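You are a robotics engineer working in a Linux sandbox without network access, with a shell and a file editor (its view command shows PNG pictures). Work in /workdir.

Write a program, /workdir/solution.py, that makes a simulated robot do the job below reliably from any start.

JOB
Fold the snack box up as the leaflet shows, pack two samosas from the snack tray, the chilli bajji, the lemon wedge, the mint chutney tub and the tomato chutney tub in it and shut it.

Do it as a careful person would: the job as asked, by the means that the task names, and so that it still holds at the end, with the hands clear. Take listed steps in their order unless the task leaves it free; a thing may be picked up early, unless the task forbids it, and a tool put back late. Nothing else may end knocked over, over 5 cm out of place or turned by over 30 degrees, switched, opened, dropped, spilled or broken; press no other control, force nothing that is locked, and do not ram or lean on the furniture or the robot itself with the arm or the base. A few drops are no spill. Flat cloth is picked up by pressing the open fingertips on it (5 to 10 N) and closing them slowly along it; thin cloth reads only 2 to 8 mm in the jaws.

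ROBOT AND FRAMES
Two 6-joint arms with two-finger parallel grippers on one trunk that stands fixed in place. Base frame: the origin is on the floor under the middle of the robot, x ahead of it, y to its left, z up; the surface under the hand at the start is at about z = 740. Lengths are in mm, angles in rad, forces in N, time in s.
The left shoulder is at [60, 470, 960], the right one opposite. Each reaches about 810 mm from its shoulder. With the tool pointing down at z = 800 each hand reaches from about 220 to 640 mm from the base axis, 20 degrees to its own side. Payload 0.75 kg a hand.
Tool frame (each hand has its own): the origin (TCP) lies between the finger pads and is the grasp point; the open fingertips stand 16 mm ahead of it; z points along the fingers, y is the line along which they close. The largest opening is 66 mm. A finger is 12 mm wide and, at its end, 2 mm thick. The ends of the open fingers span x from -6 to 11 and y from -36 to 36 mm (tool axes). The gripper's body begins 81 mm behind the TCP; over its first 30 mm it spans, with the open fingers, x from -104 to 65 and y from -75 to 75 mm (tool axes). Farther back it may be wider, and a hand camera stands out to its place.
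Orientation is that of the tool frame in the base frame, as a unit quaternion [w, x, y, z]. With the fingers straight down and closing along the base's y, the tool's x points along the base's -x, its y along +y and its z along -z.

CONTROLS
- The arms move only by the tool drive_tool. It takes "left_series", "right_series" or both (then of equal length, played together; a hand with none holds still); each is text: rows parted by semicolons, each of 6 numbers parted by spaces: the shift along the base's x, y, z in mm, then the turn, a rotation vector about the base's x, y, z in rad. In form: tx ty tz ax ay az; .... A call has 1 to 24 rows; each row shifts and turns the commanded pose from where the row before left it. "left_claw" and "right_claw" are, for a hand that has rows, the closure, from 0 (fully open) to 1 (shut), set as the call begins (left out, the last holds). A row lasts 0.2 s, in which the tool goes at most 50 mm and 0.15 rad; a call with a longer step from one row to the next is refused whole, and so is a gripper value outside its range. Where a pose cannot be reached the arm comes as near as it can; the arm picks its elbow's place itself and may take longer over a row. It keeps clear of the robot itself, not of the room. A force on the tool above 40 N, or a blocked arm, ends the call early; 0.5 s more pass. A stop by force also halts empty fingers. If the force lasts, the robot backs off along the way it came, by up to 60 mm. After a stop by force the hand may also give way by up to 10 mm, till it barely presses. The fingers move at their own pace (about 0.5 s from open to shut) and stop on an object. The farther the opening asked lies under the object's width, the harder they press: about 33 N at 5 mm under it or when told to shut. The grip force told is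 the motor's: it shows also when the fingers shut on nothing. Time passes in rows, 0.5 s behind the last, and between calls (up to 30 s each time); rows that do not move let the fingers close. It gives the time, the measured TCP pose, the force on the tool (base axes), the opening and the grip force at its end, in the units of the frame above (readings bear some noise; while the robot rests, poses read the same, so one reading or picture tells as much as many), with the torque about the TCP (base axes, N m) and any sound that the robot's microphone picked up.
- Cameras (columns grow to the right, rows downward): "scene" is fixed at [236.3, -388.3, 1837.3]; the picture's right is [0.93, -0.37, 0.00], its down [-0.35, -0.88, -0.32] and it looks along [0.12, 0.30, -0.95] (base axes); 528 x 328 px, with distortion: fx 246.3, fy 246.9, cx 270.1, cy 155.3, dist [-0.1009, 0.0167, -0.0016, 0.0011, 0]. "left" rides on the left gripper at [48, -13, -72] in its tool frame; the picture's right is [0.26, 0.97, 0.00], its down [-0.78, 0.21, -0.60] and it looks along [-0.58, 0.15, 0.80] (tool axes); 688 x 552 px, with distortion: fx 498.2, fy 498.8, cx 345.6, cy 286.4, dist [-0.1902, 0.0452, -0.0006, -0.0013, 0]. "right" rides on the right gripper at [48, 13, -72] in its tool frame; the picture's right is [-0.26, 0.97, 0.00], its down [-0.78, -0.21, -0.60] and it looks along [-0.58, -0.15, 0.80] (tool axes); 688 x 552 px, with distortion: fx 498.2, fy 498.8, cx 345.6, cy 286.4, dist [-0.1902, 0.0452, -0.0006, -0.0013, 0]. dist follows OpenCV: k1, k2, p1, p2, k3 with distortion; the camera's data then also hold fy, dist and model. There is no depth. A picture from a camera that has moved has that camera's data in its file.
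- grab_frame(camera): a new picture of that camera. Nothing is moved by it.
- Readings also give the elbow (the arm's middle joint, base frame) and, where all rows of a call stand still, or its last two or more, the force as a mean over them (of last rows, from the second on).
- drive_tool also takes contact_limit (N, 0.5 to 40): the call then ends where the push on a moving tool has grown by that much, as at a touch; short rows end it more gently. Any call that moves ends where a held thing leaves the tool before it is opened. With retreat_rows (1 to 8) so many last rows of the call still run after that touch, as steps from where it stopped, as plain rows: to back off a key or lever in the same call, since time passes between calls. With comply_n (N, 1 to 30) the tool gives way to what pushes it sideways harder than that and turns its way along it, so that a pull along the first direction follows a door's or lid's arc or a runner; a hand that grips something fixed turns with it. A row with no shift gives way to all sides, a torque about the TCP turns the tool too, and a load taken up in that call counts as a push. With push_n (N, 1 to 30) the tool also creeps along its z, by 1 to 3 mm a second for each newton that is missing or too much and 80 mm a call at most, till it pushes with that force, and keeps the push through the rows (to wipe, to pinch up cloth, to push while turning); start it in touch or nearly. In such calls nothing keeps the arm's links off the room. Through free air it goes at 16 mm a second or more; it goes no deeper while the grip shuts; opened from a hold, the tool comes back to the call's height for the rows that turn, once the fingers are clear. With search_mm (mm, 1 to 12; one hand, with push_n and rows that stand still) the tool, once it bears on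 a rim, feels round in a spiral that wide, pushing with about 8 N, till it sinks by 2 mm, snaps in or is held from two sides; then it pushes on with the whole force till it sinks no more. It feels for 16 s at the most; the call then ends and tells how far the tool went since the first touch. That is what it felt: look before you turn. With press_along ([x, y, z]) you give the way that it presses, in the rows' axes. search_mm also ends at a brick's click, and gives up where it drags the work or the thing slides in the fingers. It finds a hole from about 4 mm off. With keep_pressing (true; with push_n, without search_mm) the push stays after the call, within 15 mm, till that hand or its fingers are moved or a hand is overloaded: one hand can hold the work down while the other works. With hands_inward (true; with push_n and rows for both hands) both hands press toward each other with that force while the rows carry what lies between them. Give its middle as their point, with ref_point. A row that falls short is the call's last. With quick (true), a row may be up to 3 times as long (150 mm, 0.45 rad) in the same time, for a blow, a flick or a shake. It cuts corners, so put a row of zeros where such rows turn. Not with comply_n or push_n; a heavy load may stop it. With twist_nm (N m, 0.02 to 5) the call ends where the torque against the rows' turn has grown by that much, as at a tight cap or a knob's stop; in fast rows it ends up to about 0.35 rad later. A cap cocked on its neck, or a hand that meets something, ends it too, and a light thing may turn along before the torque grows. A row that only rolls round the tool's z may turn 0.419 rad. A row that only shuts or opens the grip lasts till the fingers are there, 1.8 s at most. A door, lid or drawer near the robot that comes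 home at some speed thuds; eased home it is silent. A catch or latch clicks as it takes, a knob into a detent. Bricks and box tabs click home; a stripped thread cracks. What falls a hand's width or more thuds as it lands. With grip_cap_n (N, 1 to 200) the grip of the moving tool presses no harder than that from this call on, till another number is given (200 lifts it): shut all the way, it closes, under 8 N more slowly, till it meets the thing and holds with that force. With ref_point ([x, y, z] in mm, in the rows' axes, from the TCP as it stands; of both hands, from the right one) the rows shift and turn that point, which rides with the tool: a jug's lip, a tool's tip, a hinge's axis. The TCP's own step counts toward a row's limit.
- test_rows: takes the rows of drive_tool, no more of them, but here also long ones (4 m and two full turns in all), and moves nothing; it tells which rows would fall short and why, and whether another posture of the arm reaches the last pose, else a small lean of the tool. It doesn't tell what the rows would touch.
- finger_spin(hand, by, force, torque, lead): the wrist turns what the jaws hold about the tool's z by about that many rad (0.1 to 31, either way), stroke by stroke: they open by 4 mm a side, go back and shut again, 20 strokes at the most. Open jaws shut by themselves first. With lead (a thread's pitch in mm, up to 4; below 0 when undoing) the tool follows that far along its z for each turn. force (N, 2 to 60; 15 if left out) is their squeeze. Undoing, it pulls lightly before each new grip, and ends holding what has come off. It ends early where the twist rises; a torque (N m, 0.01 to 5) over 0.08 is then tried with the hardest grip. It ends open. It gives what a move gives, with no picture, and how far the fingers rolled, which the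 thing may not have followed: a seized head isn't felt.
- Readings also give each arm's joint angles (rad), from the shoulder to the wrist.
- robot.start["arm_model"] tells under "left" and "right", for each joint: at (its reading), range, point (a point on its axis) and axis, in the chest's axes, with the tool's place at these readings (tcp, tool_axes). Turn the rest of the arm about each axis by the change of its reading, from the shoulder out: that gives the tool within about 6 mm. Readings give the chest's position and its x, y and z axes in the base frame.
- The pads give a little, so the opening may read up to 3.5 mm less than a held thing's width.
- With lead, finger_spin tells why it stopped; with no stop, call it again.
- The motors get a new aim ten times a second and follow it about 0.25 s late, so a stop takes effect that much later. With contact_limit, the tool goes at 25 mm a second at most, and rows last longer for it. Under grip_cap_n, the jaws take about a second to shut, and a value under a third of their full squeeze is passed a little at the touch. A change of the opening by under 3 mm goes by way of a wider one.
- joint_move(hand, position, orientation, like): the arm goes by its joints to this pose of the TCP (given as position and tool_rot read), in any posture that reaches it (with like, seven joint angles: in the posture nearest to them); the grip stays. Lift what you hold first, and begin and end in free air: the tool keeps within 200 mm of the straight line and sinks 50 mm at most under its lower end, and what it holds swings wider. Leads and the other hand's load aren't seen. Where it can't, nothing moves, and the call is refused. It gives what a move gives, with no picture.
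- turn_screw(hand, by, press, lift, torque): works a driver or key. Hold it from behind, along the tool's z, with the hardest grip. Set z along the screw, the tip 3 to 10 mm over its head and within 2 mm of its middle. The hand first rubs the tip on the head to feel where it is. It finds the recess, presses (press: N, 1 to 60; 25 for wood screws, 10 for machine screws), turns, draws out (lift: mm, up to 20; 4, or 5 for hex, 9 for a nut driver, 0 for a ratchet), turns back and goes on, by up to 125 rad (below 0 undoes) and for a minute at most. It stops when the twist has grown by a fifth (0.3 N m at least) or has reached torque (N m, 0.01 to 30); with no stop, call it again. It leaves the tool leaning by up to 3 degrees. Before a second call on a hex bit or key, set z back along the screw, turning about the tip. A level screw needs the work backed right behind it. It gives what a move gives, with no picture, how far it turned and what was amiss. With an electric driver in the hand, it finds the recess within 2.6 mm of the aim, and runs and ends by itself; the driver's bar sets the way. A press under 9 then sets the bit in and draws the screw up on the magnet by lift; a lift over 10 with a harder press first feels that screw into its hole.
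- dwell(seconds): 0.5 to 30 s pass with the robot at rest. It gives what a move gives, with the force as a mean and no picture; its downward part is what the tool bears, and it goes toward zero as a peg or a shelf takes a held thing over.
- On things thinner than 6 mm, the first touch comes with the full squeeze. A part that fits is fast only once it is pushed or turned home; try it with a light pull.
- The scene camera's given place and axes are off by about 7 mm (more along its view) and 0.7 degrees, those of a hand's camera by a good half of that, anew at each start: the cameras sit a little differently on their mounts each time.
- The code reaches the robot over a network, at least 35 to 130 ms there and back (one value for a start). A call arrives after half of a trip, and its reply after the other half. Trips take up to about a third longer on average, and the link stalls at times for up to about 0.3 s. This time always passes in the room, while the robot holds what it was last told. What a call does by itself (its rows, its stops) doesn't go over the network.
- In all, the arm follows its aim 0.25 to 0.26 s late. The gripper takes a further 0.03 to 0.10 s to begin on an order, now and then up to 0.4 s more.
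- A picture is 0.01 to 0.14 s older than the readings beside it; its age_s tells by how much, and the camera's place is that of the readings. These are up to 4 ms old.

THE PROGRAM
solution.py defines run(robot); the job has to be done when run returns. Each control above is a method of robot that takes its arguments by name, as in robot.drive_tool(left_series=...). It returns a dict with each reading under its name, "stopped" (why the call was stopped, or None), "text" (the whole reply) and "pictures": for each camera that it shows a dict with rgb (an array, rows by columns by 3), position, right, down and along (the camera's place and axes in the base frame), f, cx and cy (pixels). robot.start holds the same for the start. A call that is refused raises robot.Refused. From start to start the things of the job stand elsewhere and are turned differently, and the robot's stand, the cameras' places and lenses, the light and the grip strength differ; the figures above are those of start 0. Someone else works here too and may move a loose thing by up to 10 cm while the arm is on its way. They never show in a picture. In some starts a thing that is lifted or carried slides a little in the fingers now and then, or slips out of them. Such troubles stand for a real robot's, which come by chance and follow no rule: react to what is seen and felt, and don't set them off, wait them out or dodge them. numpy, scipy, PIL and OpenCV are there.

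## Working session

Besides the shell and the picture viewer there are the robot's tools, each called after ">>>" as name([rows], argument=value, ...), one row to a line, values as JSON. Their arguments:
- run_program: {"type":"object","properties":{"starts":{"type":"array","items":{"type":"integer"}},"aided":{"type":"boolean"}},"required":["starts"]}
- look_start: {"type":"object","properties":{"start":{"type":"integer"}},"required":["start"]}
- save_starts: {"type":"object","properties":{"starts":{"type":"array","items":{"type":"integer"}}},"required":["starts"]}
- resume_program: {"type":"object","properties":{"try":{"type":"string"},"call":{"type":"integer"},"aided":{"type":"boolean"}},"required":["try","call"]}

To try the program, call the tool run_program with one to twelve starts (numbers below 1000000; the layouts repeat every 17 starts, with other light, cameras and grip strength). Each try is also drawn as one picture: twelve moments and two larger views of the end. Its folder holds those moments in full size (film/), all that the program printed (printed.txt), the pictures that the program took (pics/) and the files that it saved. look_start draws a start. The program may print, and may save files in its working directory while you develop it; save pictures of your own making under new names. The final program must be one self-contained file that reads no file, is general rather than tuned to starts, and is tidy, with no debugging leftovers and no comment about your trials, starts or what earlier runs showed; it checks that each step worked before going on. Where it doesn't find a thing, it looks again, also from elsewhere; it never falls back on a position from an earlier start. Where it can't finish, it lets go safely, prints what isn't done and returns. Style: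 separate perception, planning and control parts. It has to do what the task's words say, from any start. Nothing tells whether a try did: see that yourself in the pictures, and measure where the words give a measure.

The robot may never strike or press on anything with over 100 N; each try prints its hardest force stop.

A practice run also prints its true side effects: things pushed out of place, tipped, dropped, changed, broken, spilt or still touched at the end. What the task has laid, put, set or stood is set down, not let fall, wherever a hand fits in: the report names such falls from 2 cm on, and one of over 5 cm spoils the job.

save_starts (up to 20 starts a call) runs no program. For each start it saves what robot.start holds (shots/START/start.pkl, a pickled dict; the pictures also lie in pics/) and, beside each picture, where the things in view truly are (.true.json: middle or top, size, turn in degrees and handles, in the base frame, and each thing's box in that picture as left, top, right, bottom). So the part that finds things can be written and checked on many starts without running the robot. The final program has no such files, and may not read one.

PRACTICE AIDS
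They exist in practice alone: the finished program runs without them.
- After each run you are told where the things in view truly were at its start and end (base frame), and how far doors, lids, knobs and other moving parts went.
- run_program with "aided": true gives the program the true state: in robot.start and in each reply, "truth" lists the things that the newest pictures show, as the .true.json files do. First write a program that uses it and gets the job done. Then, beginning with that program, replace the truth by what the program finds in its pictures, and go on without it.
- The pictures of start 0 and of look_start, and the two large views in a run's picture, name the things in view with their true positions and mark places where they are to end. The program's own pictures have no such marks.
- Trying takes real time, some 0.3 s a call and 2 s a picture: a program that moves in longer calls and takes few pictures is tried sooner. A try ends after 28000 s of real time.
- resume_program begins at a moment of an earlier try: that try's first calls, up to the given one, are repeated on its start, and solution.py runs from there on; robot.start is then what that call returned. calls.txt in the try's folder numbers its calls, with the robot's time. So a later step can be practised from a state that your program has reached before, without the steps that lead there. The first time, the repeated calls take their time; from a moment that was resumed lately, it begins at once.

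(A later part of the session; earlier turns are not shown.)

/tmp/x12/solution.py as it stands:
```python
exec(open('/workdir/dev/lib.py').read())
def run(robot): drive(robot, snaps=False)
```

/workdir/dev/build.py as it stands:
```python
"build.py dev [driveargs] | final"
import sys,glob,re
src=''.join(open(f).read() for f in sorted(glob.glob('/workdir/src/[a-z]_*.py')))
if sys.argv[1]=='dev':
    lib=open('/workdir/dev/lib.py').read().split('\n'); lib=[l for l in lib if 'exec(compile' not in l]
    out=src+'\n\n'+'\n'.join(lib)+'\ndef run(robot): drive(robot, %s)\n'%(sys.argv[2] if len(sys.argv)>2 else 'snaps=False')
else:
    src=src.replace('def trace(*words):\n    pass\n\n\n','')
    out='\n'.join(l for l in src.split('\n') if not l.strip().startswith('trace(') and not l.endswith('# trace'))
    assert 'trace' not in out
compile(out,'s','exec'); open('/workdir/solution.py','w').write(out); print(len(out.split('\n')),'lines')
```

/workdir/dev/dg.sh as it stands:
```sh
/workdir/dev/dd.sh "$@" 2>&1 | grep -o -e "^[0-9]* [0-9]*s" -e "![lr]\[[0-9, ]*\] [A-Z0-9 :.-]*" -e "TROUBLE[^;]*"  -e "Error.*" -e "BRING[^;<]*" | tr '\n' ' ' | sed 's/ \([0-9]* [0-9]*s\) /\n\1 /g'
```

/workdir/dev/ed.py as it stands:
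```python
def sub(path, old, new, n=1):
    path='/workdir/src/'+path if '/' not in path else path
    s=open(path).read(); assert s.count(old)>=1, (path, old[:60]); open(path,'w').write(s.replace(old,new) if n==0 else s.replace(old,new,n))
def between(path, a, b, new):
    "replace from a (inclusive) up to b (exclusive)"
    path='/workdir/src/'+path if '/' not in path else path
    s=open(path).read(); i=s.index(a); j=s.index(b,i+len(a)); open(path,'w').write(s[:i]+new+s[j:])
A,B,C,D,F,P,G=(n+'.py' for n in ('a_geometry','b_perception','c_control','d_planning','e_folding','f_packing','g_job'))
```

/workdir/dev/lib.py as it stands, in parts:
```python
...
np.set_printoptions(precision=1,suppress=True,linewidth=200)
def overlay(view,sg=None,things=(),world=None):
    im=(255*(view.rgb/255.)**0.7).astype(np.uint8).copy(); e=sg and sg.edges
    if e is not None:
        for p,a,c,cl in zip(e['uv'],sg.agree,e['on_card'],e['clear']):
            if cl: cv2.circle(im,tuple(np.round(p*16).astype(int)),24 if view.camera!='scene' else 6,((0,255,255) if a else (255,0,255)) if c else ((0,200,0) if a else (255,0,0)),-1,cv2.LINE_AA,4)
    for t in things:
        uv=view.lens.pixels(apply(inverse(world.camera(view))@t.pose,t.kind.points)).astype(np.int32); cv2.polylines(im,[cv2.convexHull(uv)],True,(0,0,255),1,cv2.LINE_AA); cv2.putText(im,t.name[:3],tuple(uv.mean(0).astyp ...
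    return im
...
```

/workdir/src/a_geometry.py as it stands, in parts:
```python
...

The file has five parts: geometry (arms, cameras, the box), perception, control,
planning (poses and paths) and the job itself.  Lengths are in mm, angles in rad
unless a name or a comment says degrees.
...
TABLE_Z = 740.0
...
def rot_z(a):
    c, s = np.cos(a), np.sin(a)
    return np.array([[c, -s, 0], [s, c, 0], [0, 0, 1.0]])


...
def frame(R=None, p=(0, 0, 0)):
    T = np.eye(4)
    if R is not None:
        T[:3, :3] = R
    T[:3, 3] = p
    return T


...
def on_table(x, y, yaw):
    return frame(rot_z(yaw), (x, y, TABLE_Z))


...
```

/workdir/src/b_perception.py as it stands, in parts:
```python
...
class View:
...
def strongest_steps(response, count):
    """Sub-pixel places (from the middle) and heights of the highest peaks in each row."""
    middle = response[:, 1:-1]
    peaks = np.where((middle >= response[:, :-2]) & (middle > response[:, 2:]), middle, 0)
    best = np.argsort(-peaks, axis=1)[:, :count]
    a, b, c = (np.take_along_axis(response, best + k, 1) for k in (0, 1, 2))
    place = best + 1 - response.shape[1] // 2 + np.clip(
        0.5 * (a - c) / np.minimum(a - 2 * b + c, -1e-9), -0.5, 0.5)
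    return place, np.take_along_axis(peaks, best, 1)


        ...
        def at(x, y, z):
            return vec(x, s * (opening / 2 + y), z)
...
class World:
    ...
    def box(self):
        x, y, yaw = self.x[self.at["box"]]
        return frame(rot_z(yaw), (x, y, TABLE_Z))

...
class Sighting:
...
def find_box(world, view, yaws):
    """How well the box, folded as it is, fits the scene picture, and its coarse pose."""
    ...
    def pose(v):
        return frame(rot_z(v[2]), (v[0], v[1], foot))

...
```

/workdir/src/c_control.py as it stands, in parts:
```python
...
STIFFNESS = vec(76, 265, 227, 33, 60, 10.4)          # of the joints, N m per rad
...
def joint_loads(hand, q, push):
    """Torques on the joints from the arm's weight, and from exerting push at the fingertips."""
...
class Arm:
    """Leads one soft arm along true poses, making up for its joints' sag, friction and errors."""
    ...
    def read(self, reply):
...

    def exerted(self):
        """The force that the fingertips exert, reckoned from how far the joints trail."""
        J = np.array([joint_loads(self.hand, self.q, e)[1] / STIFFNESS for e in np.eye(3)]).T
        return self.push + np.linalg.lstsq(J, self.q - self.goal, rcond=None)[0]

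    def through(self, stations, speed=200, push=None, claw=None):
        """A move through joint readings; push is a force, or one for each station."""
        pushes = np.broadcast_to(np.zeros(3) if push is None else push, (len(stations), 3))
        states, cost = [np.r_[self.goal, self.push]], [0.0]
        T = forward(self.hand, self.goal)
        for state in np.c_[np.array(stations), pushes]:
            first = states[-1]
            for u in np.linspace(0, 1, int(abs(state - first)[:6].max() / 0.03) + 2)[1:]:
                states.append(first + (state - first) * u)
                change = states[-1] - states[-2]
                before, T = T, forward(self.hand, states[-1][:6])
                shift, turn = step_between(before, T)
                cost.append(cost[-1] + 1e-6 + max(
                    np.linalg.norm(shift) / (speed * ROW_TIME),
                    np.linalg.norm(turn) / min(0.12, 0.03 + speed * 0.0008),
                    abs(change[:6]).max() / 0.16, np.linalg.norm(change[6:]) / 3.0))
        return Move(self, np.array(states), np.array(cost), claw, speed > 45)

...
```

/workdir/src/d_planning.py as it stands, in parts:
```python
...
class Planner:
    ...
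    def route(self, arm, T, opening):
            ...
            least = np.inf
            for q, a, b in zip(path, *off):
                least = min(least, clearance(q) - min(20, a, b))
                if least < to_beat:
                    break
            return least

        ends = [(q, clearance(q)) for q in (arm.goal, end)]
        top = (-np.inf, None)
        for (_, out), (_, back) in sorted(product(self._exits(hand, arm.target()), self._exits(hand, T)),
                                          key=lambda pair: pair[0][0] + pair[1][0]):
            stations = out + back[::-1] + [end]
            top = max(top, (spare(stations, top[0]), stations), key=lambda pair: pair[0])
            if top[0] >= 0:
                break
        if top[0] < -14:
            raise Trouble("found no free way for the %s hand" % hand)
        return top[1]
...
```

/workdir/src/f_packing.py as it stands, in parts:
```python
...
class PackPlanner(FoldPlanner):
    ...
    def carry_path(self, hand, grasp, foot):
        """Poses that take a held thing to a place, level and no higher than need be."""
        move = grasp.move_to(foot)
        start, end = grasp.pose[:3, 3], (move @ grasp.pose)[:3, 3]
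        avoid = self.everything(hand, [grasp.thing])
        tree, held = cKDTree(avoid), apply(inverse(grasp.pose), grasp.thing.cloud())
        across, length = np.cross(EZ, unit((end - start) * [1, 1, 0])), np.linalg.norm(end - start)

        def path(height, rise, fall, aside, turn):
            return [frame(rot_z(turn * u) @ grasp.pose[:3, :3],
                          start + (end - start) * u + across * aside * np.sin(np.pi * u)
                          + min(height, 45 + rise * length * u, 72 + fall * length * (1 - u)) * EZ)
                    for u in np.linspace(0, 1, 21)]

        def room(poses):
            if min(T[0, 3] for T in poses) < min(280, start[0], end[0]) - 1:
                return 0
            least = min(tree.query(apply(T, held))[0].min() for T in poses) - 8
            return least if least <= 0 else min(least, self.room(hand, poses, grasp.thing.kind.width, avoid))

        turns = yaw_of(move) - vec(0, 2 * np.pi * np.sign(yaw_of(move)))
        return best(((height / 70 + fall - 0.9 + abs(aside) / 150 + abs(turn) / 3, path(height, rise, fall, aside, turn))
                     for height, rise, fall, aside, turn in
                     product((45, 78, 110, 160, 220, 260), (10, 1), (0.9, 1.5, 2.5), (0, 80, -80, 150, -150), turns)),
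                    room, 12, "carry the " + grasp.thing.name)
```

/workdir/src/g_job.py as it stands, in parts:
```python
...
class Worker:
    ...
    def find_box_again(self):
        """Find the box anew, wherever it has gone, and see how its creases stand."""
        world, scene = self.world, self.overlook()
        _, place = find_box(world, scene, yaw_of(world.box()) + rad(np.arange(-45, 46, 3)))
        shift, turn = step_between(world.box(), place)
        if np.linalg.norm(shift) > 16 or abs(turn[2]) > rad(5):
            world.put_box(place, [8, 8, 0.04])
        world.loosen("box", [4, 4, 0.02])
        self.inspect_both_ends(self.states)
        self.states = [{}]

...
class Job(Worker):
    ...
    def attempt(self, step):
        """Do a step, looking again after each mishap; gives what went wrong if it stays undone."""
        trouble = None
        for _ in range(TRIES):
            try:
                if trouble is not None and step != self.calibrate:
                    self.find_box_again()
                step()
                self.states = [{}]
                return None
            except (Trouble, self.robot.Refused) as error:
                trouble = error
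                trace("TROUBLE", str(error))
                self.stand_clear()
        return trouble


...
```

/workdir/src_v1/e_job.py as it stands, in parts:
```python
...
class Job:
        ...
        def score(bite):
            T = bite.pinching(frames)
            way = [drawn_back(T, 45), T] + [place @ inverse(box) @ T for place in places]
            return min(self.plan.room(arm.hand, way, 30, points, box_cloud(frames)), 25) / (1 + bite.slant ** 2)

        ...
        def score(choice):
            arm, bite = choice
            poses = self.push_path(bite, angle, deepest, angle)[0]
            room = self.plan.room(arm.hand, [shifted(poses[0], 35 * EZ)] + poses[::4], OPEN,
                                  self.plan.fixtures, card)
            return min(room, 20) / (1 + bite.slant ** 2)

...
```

```bash
cd /workdir; sed -n 330,620p src/b_perception.py
```

```text
        """The edges that this view should show, each on the face turned to the camera."""
        C = self.camera(view)
        eye = C[:3, 3]
        points, outward, along = (np.zeros((len(EDGE_PANEL), 3)) for _ in range(3))
        facing = np.zeros(len(EDGE_PANEL))
        for name, T in frames.items():
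            rows = EDGE_PANEL == name
            count = rows.sum()
            height = apply(inverse(T), eye)[2] - CARD / 2
            points[rows] = apply(T, np.c_[EDGE_PLACE[rows], np.full(count, CARD * (height > 0))])
            outward[rows] = np.c_[EDGE_OUT[rows], np.zeros(count)] @ T[:3, :3].T
            along[rows] = np.cross(T[:3, 2], outward[rows])
            facing[rows] = abs(height) / np.linalg.norm(points[rows] - eye, axis=1)
        Q = apply(inverse(C), points)
        ok = view.lens.shows(Q) & (facing > 0.12) & (points[:, 0] > DECK_X + 5)
        ok[ok] = ray_hits(frames, eye, (points - 0.3 * outward - eye)[ok]).min(0) > 1 - 2 / Q[ok, 2]
        if not ok.any():
            return None
        R = C[:3, :3]
        uv, normal, gradient = self._across(view, Q[ok], along[ok] @ R, outward[ok] @ R)
        per_mm = view.lens.focal[0] / Q[ok, 2]
        beyond = view.lens.rays(uv + normal * np.where(EDGE_CREASED[ok], 1.2 * per_mm, 3 * per_mm + 1)[:, None])
        on_card = np.isfinite(ray_hits(frames, eye, beyond @ R.T).min(0))
        further = view.lens.rays(uv + normal * 6 * per_mm[:, None])
        keep = ~EDGE_CREASED[ok] | ~(on_card | np.isfinite(ray_hits(frames, eye, further @ R.T).min(0)))
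        edges = dict(panels=EDGE_PANEL[ok], points=points[ok], uv=uv, normal=normal,
                     gradient=gradient @ R.T, on_card=on_card, weight=EDGE_WEIGHT[ok],
                     noise=np.hypot(0.4, np.where(on_card | EDGE_CREASED[ok], 0.8, 0.4) * per_mm))
        return {key: value[keep] for key, value in edges.items()} if keep.any() else None

    def see_box(self, *views, states=({},)):
        """Update from pictures; of several states of the creases, take on the one they bear out.

        Tells whether the pictures agree with the model.
        """
        for view in views:
            if view.camera != "scene":
                self._arm_moved(view)
        x0, P0, tried = self.x, self.P, []
        for state in states:
            self.x, self.P = x0.copy(), P0.copy()
            for name, angle in state.items():
                self.assume(name, angle, rad(5))
            sightings = [self._fit_box(view) for view in views]
            score = sum(one.support() for one in sightings) - sum(map(self._misplaced, views)) / 60
            tried.append((score, sightings, self.x, self.P))
        _, sightings, self.x, self.P = max(tried, key=lambda one: one[0])
        for view, sighting in zip(views, sightings):  # trace
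            trace("look", view, sighting)
        return not any(sighting.fails() for sighting in sightings)

    def _misplaced(self, view):
        """The area, in square mm, in which the model and the picture differ on what is card."""
        C, step = self.camera(view), 8
        pixels = np.mgrid[4:view.lens.size[0]:step, 4:view.lens.size[1]:step].reshape(2, -1).T
        pixels = pixels[sample(view.hidden | self.covered(view), pixels, 0) == 0]
        on_card = np.isfinite(ray_hits(self.frames(), C[:3, 3], view.lens.rays(pixels) @ C[:3, :3].T).min(0))
        tan = sample(view.tan, pixels, 0)
        looks_card = tan > np.median(tan[on_card] if on_card.any() else tan) - 0.17
        return (on_card != looks_card).sum() * (step * (C[2, 3] - TABLE_Z) / view.lens.focal[0]) ** 2

    def _fit_box(self, view):
        """Fit the box's edges, unless they disagree with the model; gives a Sighting."""
        hidden = view.hidden | self.covered(view)

        def measure(P0, reach):
            frames = self.frames()
            e = self._box_edges(view, frames)
            if e is None:
                return None
            J = (self._camera_jacobian(view, e["points"], e["gradient"])
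                 + self._box_jacobian(frames, e["panels"], e["points"], e["gradient"]))
            offsets = np.arange(-reach, reach + 1)
            line = e["uv"][:, None] + offsets[None, :, None] * e["normal"][:, None]
            free = (sample(hidden, line, 0) == 0) & (line > 1).all(2) & (line < view.lens.size - 2).all(2)
            tan_drop = -np.gradient(sample(view.tan, line), axis=1) / 0.06
            light_step = abs(np.gradient(sample(view.light, line), axis=1)) / 0.05
            response = np.where(e["on_card"][:, None], light_step * (reach <= 6), tan_drop)
            expected = np.sqrt(((J @ P0) * J).sum(1))
            response *= free & (abs(offsets) <= 3.5 * expected[:, None] + 4)
            places, heights = strongest_steps(response, 3)
            e.update(J=J, places=places, heights=np.clip(heights - 0.4, 0, 1),
                     weight=e["weight"] * np.where(e["on_card"], 0.3, 1),
                     clear=free[:, max(0, reach - 3):reach + 4].all(1))
            return e

        x0, P0, tried = self.x.copy(), self.P.copy(), []
        doubt = np.zeros(len(x0))
        doubt[self.at["box"]] = self.spread("box") + [2, 2, 0.008]
        for name in set(CREASES) - self.locked:
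            doubt[self.at[name]] = min(self.spread(name)[0], rad(3))
        draws = np.random.default_rng(0).normal(size=(4, len(x0)))
        for widen, guess in [(0, 0.0), (2.5, 0.0)] + [(2.5, 1.5 * doubt * draw) for draw in draws]:
            self.x, self.P = x0.copy(), P0 + np.diag((widen * doubt) ** 2)
            sighting = Sighting(*self._fit(measure, 10 if view.camera == "scene" else 60, guess))
            tried.append((sighting.share() - 0.08 * (widen > 0), self.x, self.P, sighting))
            if sighting.share() > 0.75 or sighting.sought < 12:
                break
        _, self.x, self.P, sighting = max(tried, key=lambda one: one[0])
        if sighting.share() < 0.55:
            self.x, self.P = x0, P0
        return sighting


class Sighting:
    """How many of the box's edge points a picture should show, and how many it does."""

    def __init__(self, edges, agree):
        self.edges, self.agree = edges, agree  # trace
        self.sought = self.found = self.faint_sought = self.faint_found = 0
        if edges is not None:
            plain, faint = edges["clear"] & ~edges["on_card"], edges["clear"] & edges["on_card"]
            self.sought, self.found = plain.sum(), (plain & agree).sum()
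            self.faint_sought, self.faint_found = faint.sum(), (faint & agree).sum()

    def share(self):
        return self.found / (self.sought + 1)

    def support(self):
        """Edges that are seen against other card are faint, and count less."""
        return 3 * self.found - 2 * self.sought + 0.8 * self.faint_found - 0.4 * self.faint_sought

    def fails(self):
        return self.sought >= 20 and self.share() < 0.55


def find_box(world, view, yaws):
    """How well the box, folded as it is, fits the scene picture, and its coarse pose."""
    cell, half = 5.0, 84
    tan, seen, X, Y = plan_view(world, view, view.tan, TABLE_Z + CARD, cell, (450, 0), (1400, 1800))
    low, high = np.percentile(tan[seen & (abs(X - 450) < 220) & (abs(Y) < 420)], [15, 94])
    evidence = np.clip((tan - (low + high) / 2) / (high - low) * 4, -1, 1) * seen
    eye = world.camera(view)[:3, 3] - world.box()[:3, 3]

    def draw(yaw):
        shape = np.zeros((2 * half + 1,) * 2, np.uint8)
        for name, T in panel_frames(frame(rot_z(yaw)), world.angles()).items():
            corners = apply(T, np.c_[PANELS[name].outline, np.zeros(len(PANELS[name].outline))])
            corners = (eye + (corners - eye) * eye[2] / (eye[2] - corners[:, 2:]))[:, :2] / cell + half
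            cv2.fillPoly(shape, [np.round(corners * 16).astype(np.int32)], 1, shift=4)
        ring = cv2.dilate(shape, np.ones((9, 9))) - shape
        return 1.3 * shape - cv2.erode(shape, np.ones((9, 9))) - 1.3 * ring

    return best_match(evidence.astype(np.float32), X, Y, yaws, draw, half)


# ---- food, tubs, tray and leaflet ----------------------------------------------------

COMPASS = _ring(1, 0, 24)[:, :2]


def plan_view(world, view, image, height, cell, middle=(500, 0), size=(900, 1500)):
    """A map of a picture as if seen from straight above, and the places of its cells."""
    X, Y = np.meshgrid(*(np.arange(m - s / 2, m + s / 2, cell) for m, s in zip(middle, size)))
    Q = apply(inverse(world.camera(view)), np.stack([X, Y, np.full(X.shape, height)], -1))
    uv = view.lens.pixels(Q)
    seen = view.lens.shows(Q, 1) & (sample(world.covered(view), uv, 0) == 0)
    return sample(image, uv).astype(np.float32), seen, X, Y


def best_match(evidence, X, Y, yaws, draw, half):
    """The score and the pose at which a pattern, drawn for each yaw, fits a map best."""
    best = (-np.inf, None)
    for yaw in yaws:
        template = draw(yaw).astype(np.float32)
        score = cv2.matchTemplate(evidence, template / abs(template).sum(), cv2.TM_CCORR)
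        row, col = np.unravel_index(score.argmax(), score.shape)
        if score[row, col] > best[0]:
            best = score[row, col], frame(rot_z(yaw), (X[0, col + half], Y[row + half, 0], TABLE_Z))
    return best


def pattern_axes(yaw, half, cell):
    """For the cells of a square pattern, their places along and across a direction."""
    x, y = np.meshgrid(*[np.arange(-half, half + 1) * cell] * 2)
    return x * np.cos(yaw) + y * np.sin(yaw), y * np.cos(yaw) - x * np.sin(yaw)


def find_leaflet(world, views):
    """The middle of the leaflet's front foot, x pointing behind it: a long pale edge."""
    cell, half, evidence = 5.0, 52, 0
    for view in views:
        blue, seen, X, Y = plan_view(world, view, np.log(view.smooth[..., 2] + 25), TABLE_Z, cell,
                                     (630, 0), (700, 1100))
        blue = cv2.morphologyEx(blue * (X > 580), cv2.MORPH_CLOSE, np.ones((5, 15))) + blue * (X <= 580)
        evidence = evidence + np.clip(blue - np.median(blue[seen]) - 0.17, -0.15, 0.15) * seen

    def draw(yaw):
        behind, aside = pattern_axes(yaw, half, cell)
        face = (abs(behind - 20) < 20) & (abs(aside) < LEAFLET[1] / 2)
        return 2.0 * face - ((abs(behind - 5) < 35) & (abs(aside) < LEAFLET[1] / 2 + 40))

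    return best_match(evidence.astype(np.float32), X, Y, rad(np.arange(-36, 37, 3)), draw, half)[1]


def find_tray(world, views, food):
    """The tray's pose, from the outline that runs round the food."""
    cell, half, total, count = 3.0, 54, 0, 0
    middle = np.mean([thing.place()[:2] for thing in food], 0)
    for view in views:
        light, seen, X, Y = plan_view(world, view, view.light, TABLE_Z + 10, cell, middle, (420, 420))
        seen = cv2.erode(seen.astype(np.uint8), np.ones((3, 3)))
        total = total + np.clip(np.hypot(*np.gradient(light)), 0, 0.1) * seen
        count = count + seen
    evidence = ((total - 0.03 * count) / np.maximum(count, 1)).astype(np.float32)

    def draw(yaw):
        along, across = pattern_axes(yaw, half, cell)
        beyond = np.maximum(abs(along) - TRAY[0] / 2, abs(across) - TRAY[1] / 2)
        return (abs(beyond + 3) < 4.5) - 0.7 * (abs(beyond - 9) < 4.5)

    return best_match(evidence, X, Y, rad(np.arange(0, 180, 3)), draw, half)[1]


def things_coloured(red, yellow):
    """The things that have a colour, given as log red/green and log green/blue over the table's."""
    if red < -0.25:
        return [MINT]
    if red > 0.75:
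        return [TOMATO]
    if red + yellow < 0.52 or red > 0.42:
        return []
    return [LEMON] if red < 0.17 + 0.03 * yellow else [SAMOSA, BAJJI]


def colour_patches(view):
    """Outlines of the strongly coloured patches in a picture, with the things they may be."""
    log = np.log(view.smooth + 12)
    red, yellow = log[..., 0] - log[..., 1], log[..., 1] - log[..., 2]
    grey = (view.hidden == 0) & (red + yellow < 0.35)
    if grey.mean() > 0.03:
        red, yellow = red - np.median(red[grey]), yellow - np.median(yellow[grey])
    masks = [(red < -0.1) & (yellow > 0.25), red > 0.45, red > 0.7]
    masks += [(abs(red - 0.28) < 0.27) & (red + yellow > least) for least in (0.33, 0.5, 0.68, 0.82)]
    for mask in masks:
        mask = cv2.morphologyEx(mask.astype(np.uint8), cv2.MORPH_OPEN, np.ones((3, 3)))
        _, labels = cv2.connectedComponents(mask)
        for outline in cv2.findContours(mask, cv2.RETR_EXTERNAL, cv2.CHAIN_APPROX_NONE)[0]:
            if len(outline) > 40:
                patch = labels == labels[outline[0, 0, 1], outline[0, 0, 0]]
                yield things_coloured(np.median(red[patch]), np.median(yellow[patch])), outline[:, 0]


def fit_thing(name, C, rays, hidden):
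    """Lay a thing's shape on an outline, given as rays from the camera at C; some are hidden."""
    kind, foot = KINDS[name], TABLE_Z + (0 if KINDS[name] is TUB else 3.5)
    sight = unit(rays.mean(0))
    if sight[2] > -0.4:
        return None
    distance = (foot + 12 - C[2, 3]) / sight[2]
    middle, facing = C[:3, 3] + sight * distance, oriented(sight, EY)

    def reach(directions):
        local = directions @ facing
        return distance * (local[:, :2] / local[:, 2:]) @ COMPASS.T

    extent = reach(rays)
    shown = extent[~hidden].max(0, initial=-1e3) > extent.max(0) - 0.3
    shown &= extent[hidden].max(0, initial=-1e3) < extent.max(0) - 1.5
    if shown.mean() < 0.5 or not 14 < extent.max() < 62:
        return None

    def pose(v):
        return frame(rot_z(v[2]), (v[0], v[1], foot))

    def misses(v):
        miss = reach(apply(pose(v), kind.points) - C[:3, 3]).max(0) + v[3] - extent.max(0)
        return np.r_[np.where(shown, miss, np.minimum(miss, 0)), 2 * v[3]]

    yaws = np.arange(0, 2 * np.pi / kind.ways, 0.26) if kind.ways else [0.0]
    first = sorted((vec(*middle[:2], yaw, 0) for yaw in yaws), key=lambda v: misses(v).std())[:3]
    fit = min((least_squares(misses, v, x_scale=[1, 1, 0.03, 1], diff_step=1e-4, max_nfev=12)
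               for v in first), key=lambda f: f.cost)
    return Thing(name, pose(fit.x), np.sqrt(2 * fit.cost / shown.sum()), shown.mean())


def find_things(world, view):
    """The food and the tubs that a hand's picture shows."""
    C = world.camera(view)
    blocked = cv2.dilate(world.covered(view), np.ones((5, 5)))
    blocked[:3] = blocked[-3:] = blocked[:, :3] = blocked[:, -3:] = 1
    fits = []
    for names, outline in colour_patches(view):
        rays, hidden = view.lens.rays(outline) @ C[:3, :3].T, blocked[outline[:, 1], outline[:, 0]] > 0
        fits += [fit_thing(name, C, rays, hidden) for name in names]
    things = []
    for thing in sorted(filter(None, fits), key=lambda t: (t.misfit + 0.3) / t.whole ** 2):
        if thing.misfit < 2.0 * thing.whole and all(thing.distance(t) > 24 for t in things):
            things.append(thing)
    return things
```

```bash
cd /workdir; python - <<'E'
exec(open('dev/ed.py').read())
between(C,'    def exerted(self):','    def through(','')
s=open('dev/lib.py').read()
s=s.replace("def overlay(",'''def _exerted(self):
    J = np.array([joint_loads(self.hand, self.q, e)[1] / STIFFNESS for e in np.eye(3)]).T
    return self.push + np.linalg.lstsq(J, self.q - self.goal, rcond=None)[0]
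Arm.exerted=_exerted
def overlay(''',1); open('dev/lib.py','w').write(s)
sub(P,'''        return best(((height / 70 + fall - 0.9 + abs(aside) / 150 + abs(turn) / 3, path(height, rise, fall, aside, turn))
                     for height, rise, fall, aside, turn in
                     product((45, 78, 110, 160, 220, 260), (10, 1), (0.9, 1.5, 2.5), (0, 80, -80, 150, -150), turns)),
                    room, 12, "carry the " + grasp.thing.name)''','''        shapes = product((45, 78, 110, 160, 220, 260), (10, 1), (0.9, 1.5, 2.5), (0, 80, -80, 150, -150), turns)
        paths = ((height / 70 + fall - 0.9 + abs(aside) / 150 + abs(turn) / 3, path(height, rise, fall, aside, turn))
                 for height, rise, fall, aside, turn in shapes)
        return best(paths, room, 12, "carry the " + grasp.thing.name)''')
sub(B,'''    best = np.argsort(-peaks, axis=1)[:, :count]
    a, b, c = (np.take_along_axis(response, best + k, 1) for k in (0, 1, 2))
    place = best + 1''','''    order = np.argsort(-peaks, axis=1)[:, :count]
    a, b, c = (np.take_along_axis(response, order + k, 1) for k in (0, 1, 2))
    place = order + 1''')
sub(B,'np.take_along_axis(peaks, best, 1)','np.take_along_axis(peaks, order, 1)')
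sub(B,'''    best = (-np.inf, None)
    for yaw in yaws:''','''    top = (-np.inf, None)
    for yaw in yaws:''')
sub(B,'''        if score[row, col] > best[0]:
            best = score[row, col], frame(rot_z(yaw), (X[0, col + half], Y[row + half, 0], TABLE_Z))
    return best
''','''        if score[row, col] > top[0]:
            top = score[row, col], on_table(X[0, col + half], Y[row + half, 0], yaw)
    return top[1]
''')
sub(B,'"""The score and the pose at which a pattern','"""The pose at which a pattern')
sub(B,'draw, half)[1]','draw, half)',0)
sub(B,'"""How well the box, folded as it is, fits the scene picture, and its coarse pose."""','"""The coarse pose at which the box, folded as it is, fits the scene picture best."""')
sub(G,'_, place = find_box(','place = find_box(',0)
sub(B,'''        x, y, yaw = self.x[self.at["box"]]
        return frame(rot_z(yaw), (x, y, TABLE_Z))''','''        return on_table(*self.x[self.at["box"]])''')
sub(G,'''            except (Trouble, self.robot.Refused) as error:''','''            except (Trouble, self.robot.Refused, ValueError, cv2.error) as error:''')
sub(A,'''The file has five parts: geometry (arms, cameras, the box), perception, control,
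planning (poses and paths) and the job itself.''','''The file has five parts: geometry (arms, cameras, the box), perception, control,
planning (poses and paths) and the job itself.''')
E
grep -n "find_box\|best_match" src/*.py dev/*.py | cut -c1-150; bash dev/dg.sh 17 2>&1 | cut -c1-330; python dev/build.py dev
```

```text
src/b_perception.py:455:def find_box(world, view, yaws):
src/b_perception.py:472:    return best_match(evidence.astype(np.float32), X, Y, yaws, draw, half)
src/b_perception.py:489:def best_match(evidence, X, Y, yaws, draw, half):
src/b_perception.py:521:    return best_match(evidence.astype(np.float32), X, Y, rad(np.arange(-36, 37, 3)), draw, half)
src/b_perception.py:540:    return best_match(evidence, X, Y, rad(np.arange(0, 180, 3)), draw, half)
src/g_job.py:92:    def find_box_again(self):
src/g_job.py:95:        place = find_box(world, scene, yaw_of(world.box()) + rad(np.arange(-45, 46, 3)))
src/g_job.py:182:        self.find_box_again()
src/g_job.py:408:        place = find_box(world, scenes[0], rad(np.arange(0, 360, 3)))
src/g_job.py:853:                    self.find_box_again()
dev/dry.py:42:Worker.find_box_again=lambda s:s.inspect_both_ends()
dev/fallback_067.py:859:def find_box(world, view, yaws):
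dev/fallback_067.py:876:    return best_match(evidence.astype(np.float32), X, Y, yaws, draw, half)
dev/fallback_067.py:893:def best_match(evidence, X, Y, yaws, draw, half):
dev/fallback_067.py:925:    return best_match(evidence.astype(np.float32), X, Y, rad(np.arange(-36, 37, 3)), draw, half)[1]
dev/fallback_067.py:944:    return best_match(evidence, X, Y, rad(np.arange(0, 180, 3)), draw, half)[1]
dev/fallback_067.py:2118:    def find_box_again(self):
dev/fallback_067.py:2121:        _, place = find_box(world, scene, yaw_of(world.box()) + rad(np.arange(-45, 46, 3)))
dev/fallback_067.py:2430:        _, place = find_box(world, scenes[0], rad(np.arange(0, 360, 3)))
dev/fallback_067.py:2837:                    self.find_box_again()
dev/p1.py:5:    f,p=find_box(w,V[2],rad(np.arange(0,360,3))); w.put_box(p,[8,8,.04]); t=time.time(); r=[w.see_box(v) for v in V[2:11]]; t=time.time()-
dev/q6.py:7:    sc=view_of(pic_at(run,4)); w.put_box(find_box(w,sc,rad(np.arange(0,360,3)))[1],[8,8,.04]); w.see_box(sc)
0 15s BRING [430.  30.] 90  BRING [365.  20.] 90 
1 15s BRING [430.  50.] 90  BRING [365.  30.] 90 
2 16s BRING [430.  20.] 90 
3 25s BRING [ 400. -270.] -42 BRING [ 390. -270.] -17 BRING [ 380. -195.] 7 BRING [ 360. -120.] 32 BRING [370. -75.] 56 BRING [390. -75.] 80 BRING [430.   0.] 96  BRING [380. -30.] 90  BRING [380.  20.] 90 
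4 18s BRING [430.  20.] 90 
5 15s BRING [430.  20.] 90 
6 17s BRING [430.  20.] 90 
7 19s BRING [430. -40.] 90  BRING [365. -50.] 90  BRING [380.  20.] 90 
8 14s BRING [380.  20.] 96 
9 17s BRING [430. -20.] 90  BRING [365. -50.] 90  BRING [380.  20.] 90 
10 16s BRING [365.  20.] 84 
11 15s BRING [430.  20.] 90 
12 20s BRING [422.   0.] 90 
13 16s BRING [430.  20.] 90  BRING [380.   0.] 90 
14 16s BRING [430.  10.] 90 
15 18s BRING [430.  20.] 90 
16 18s BRING [422.  60.] 90  BRING [380.  20.] 90  
3077 lines
```

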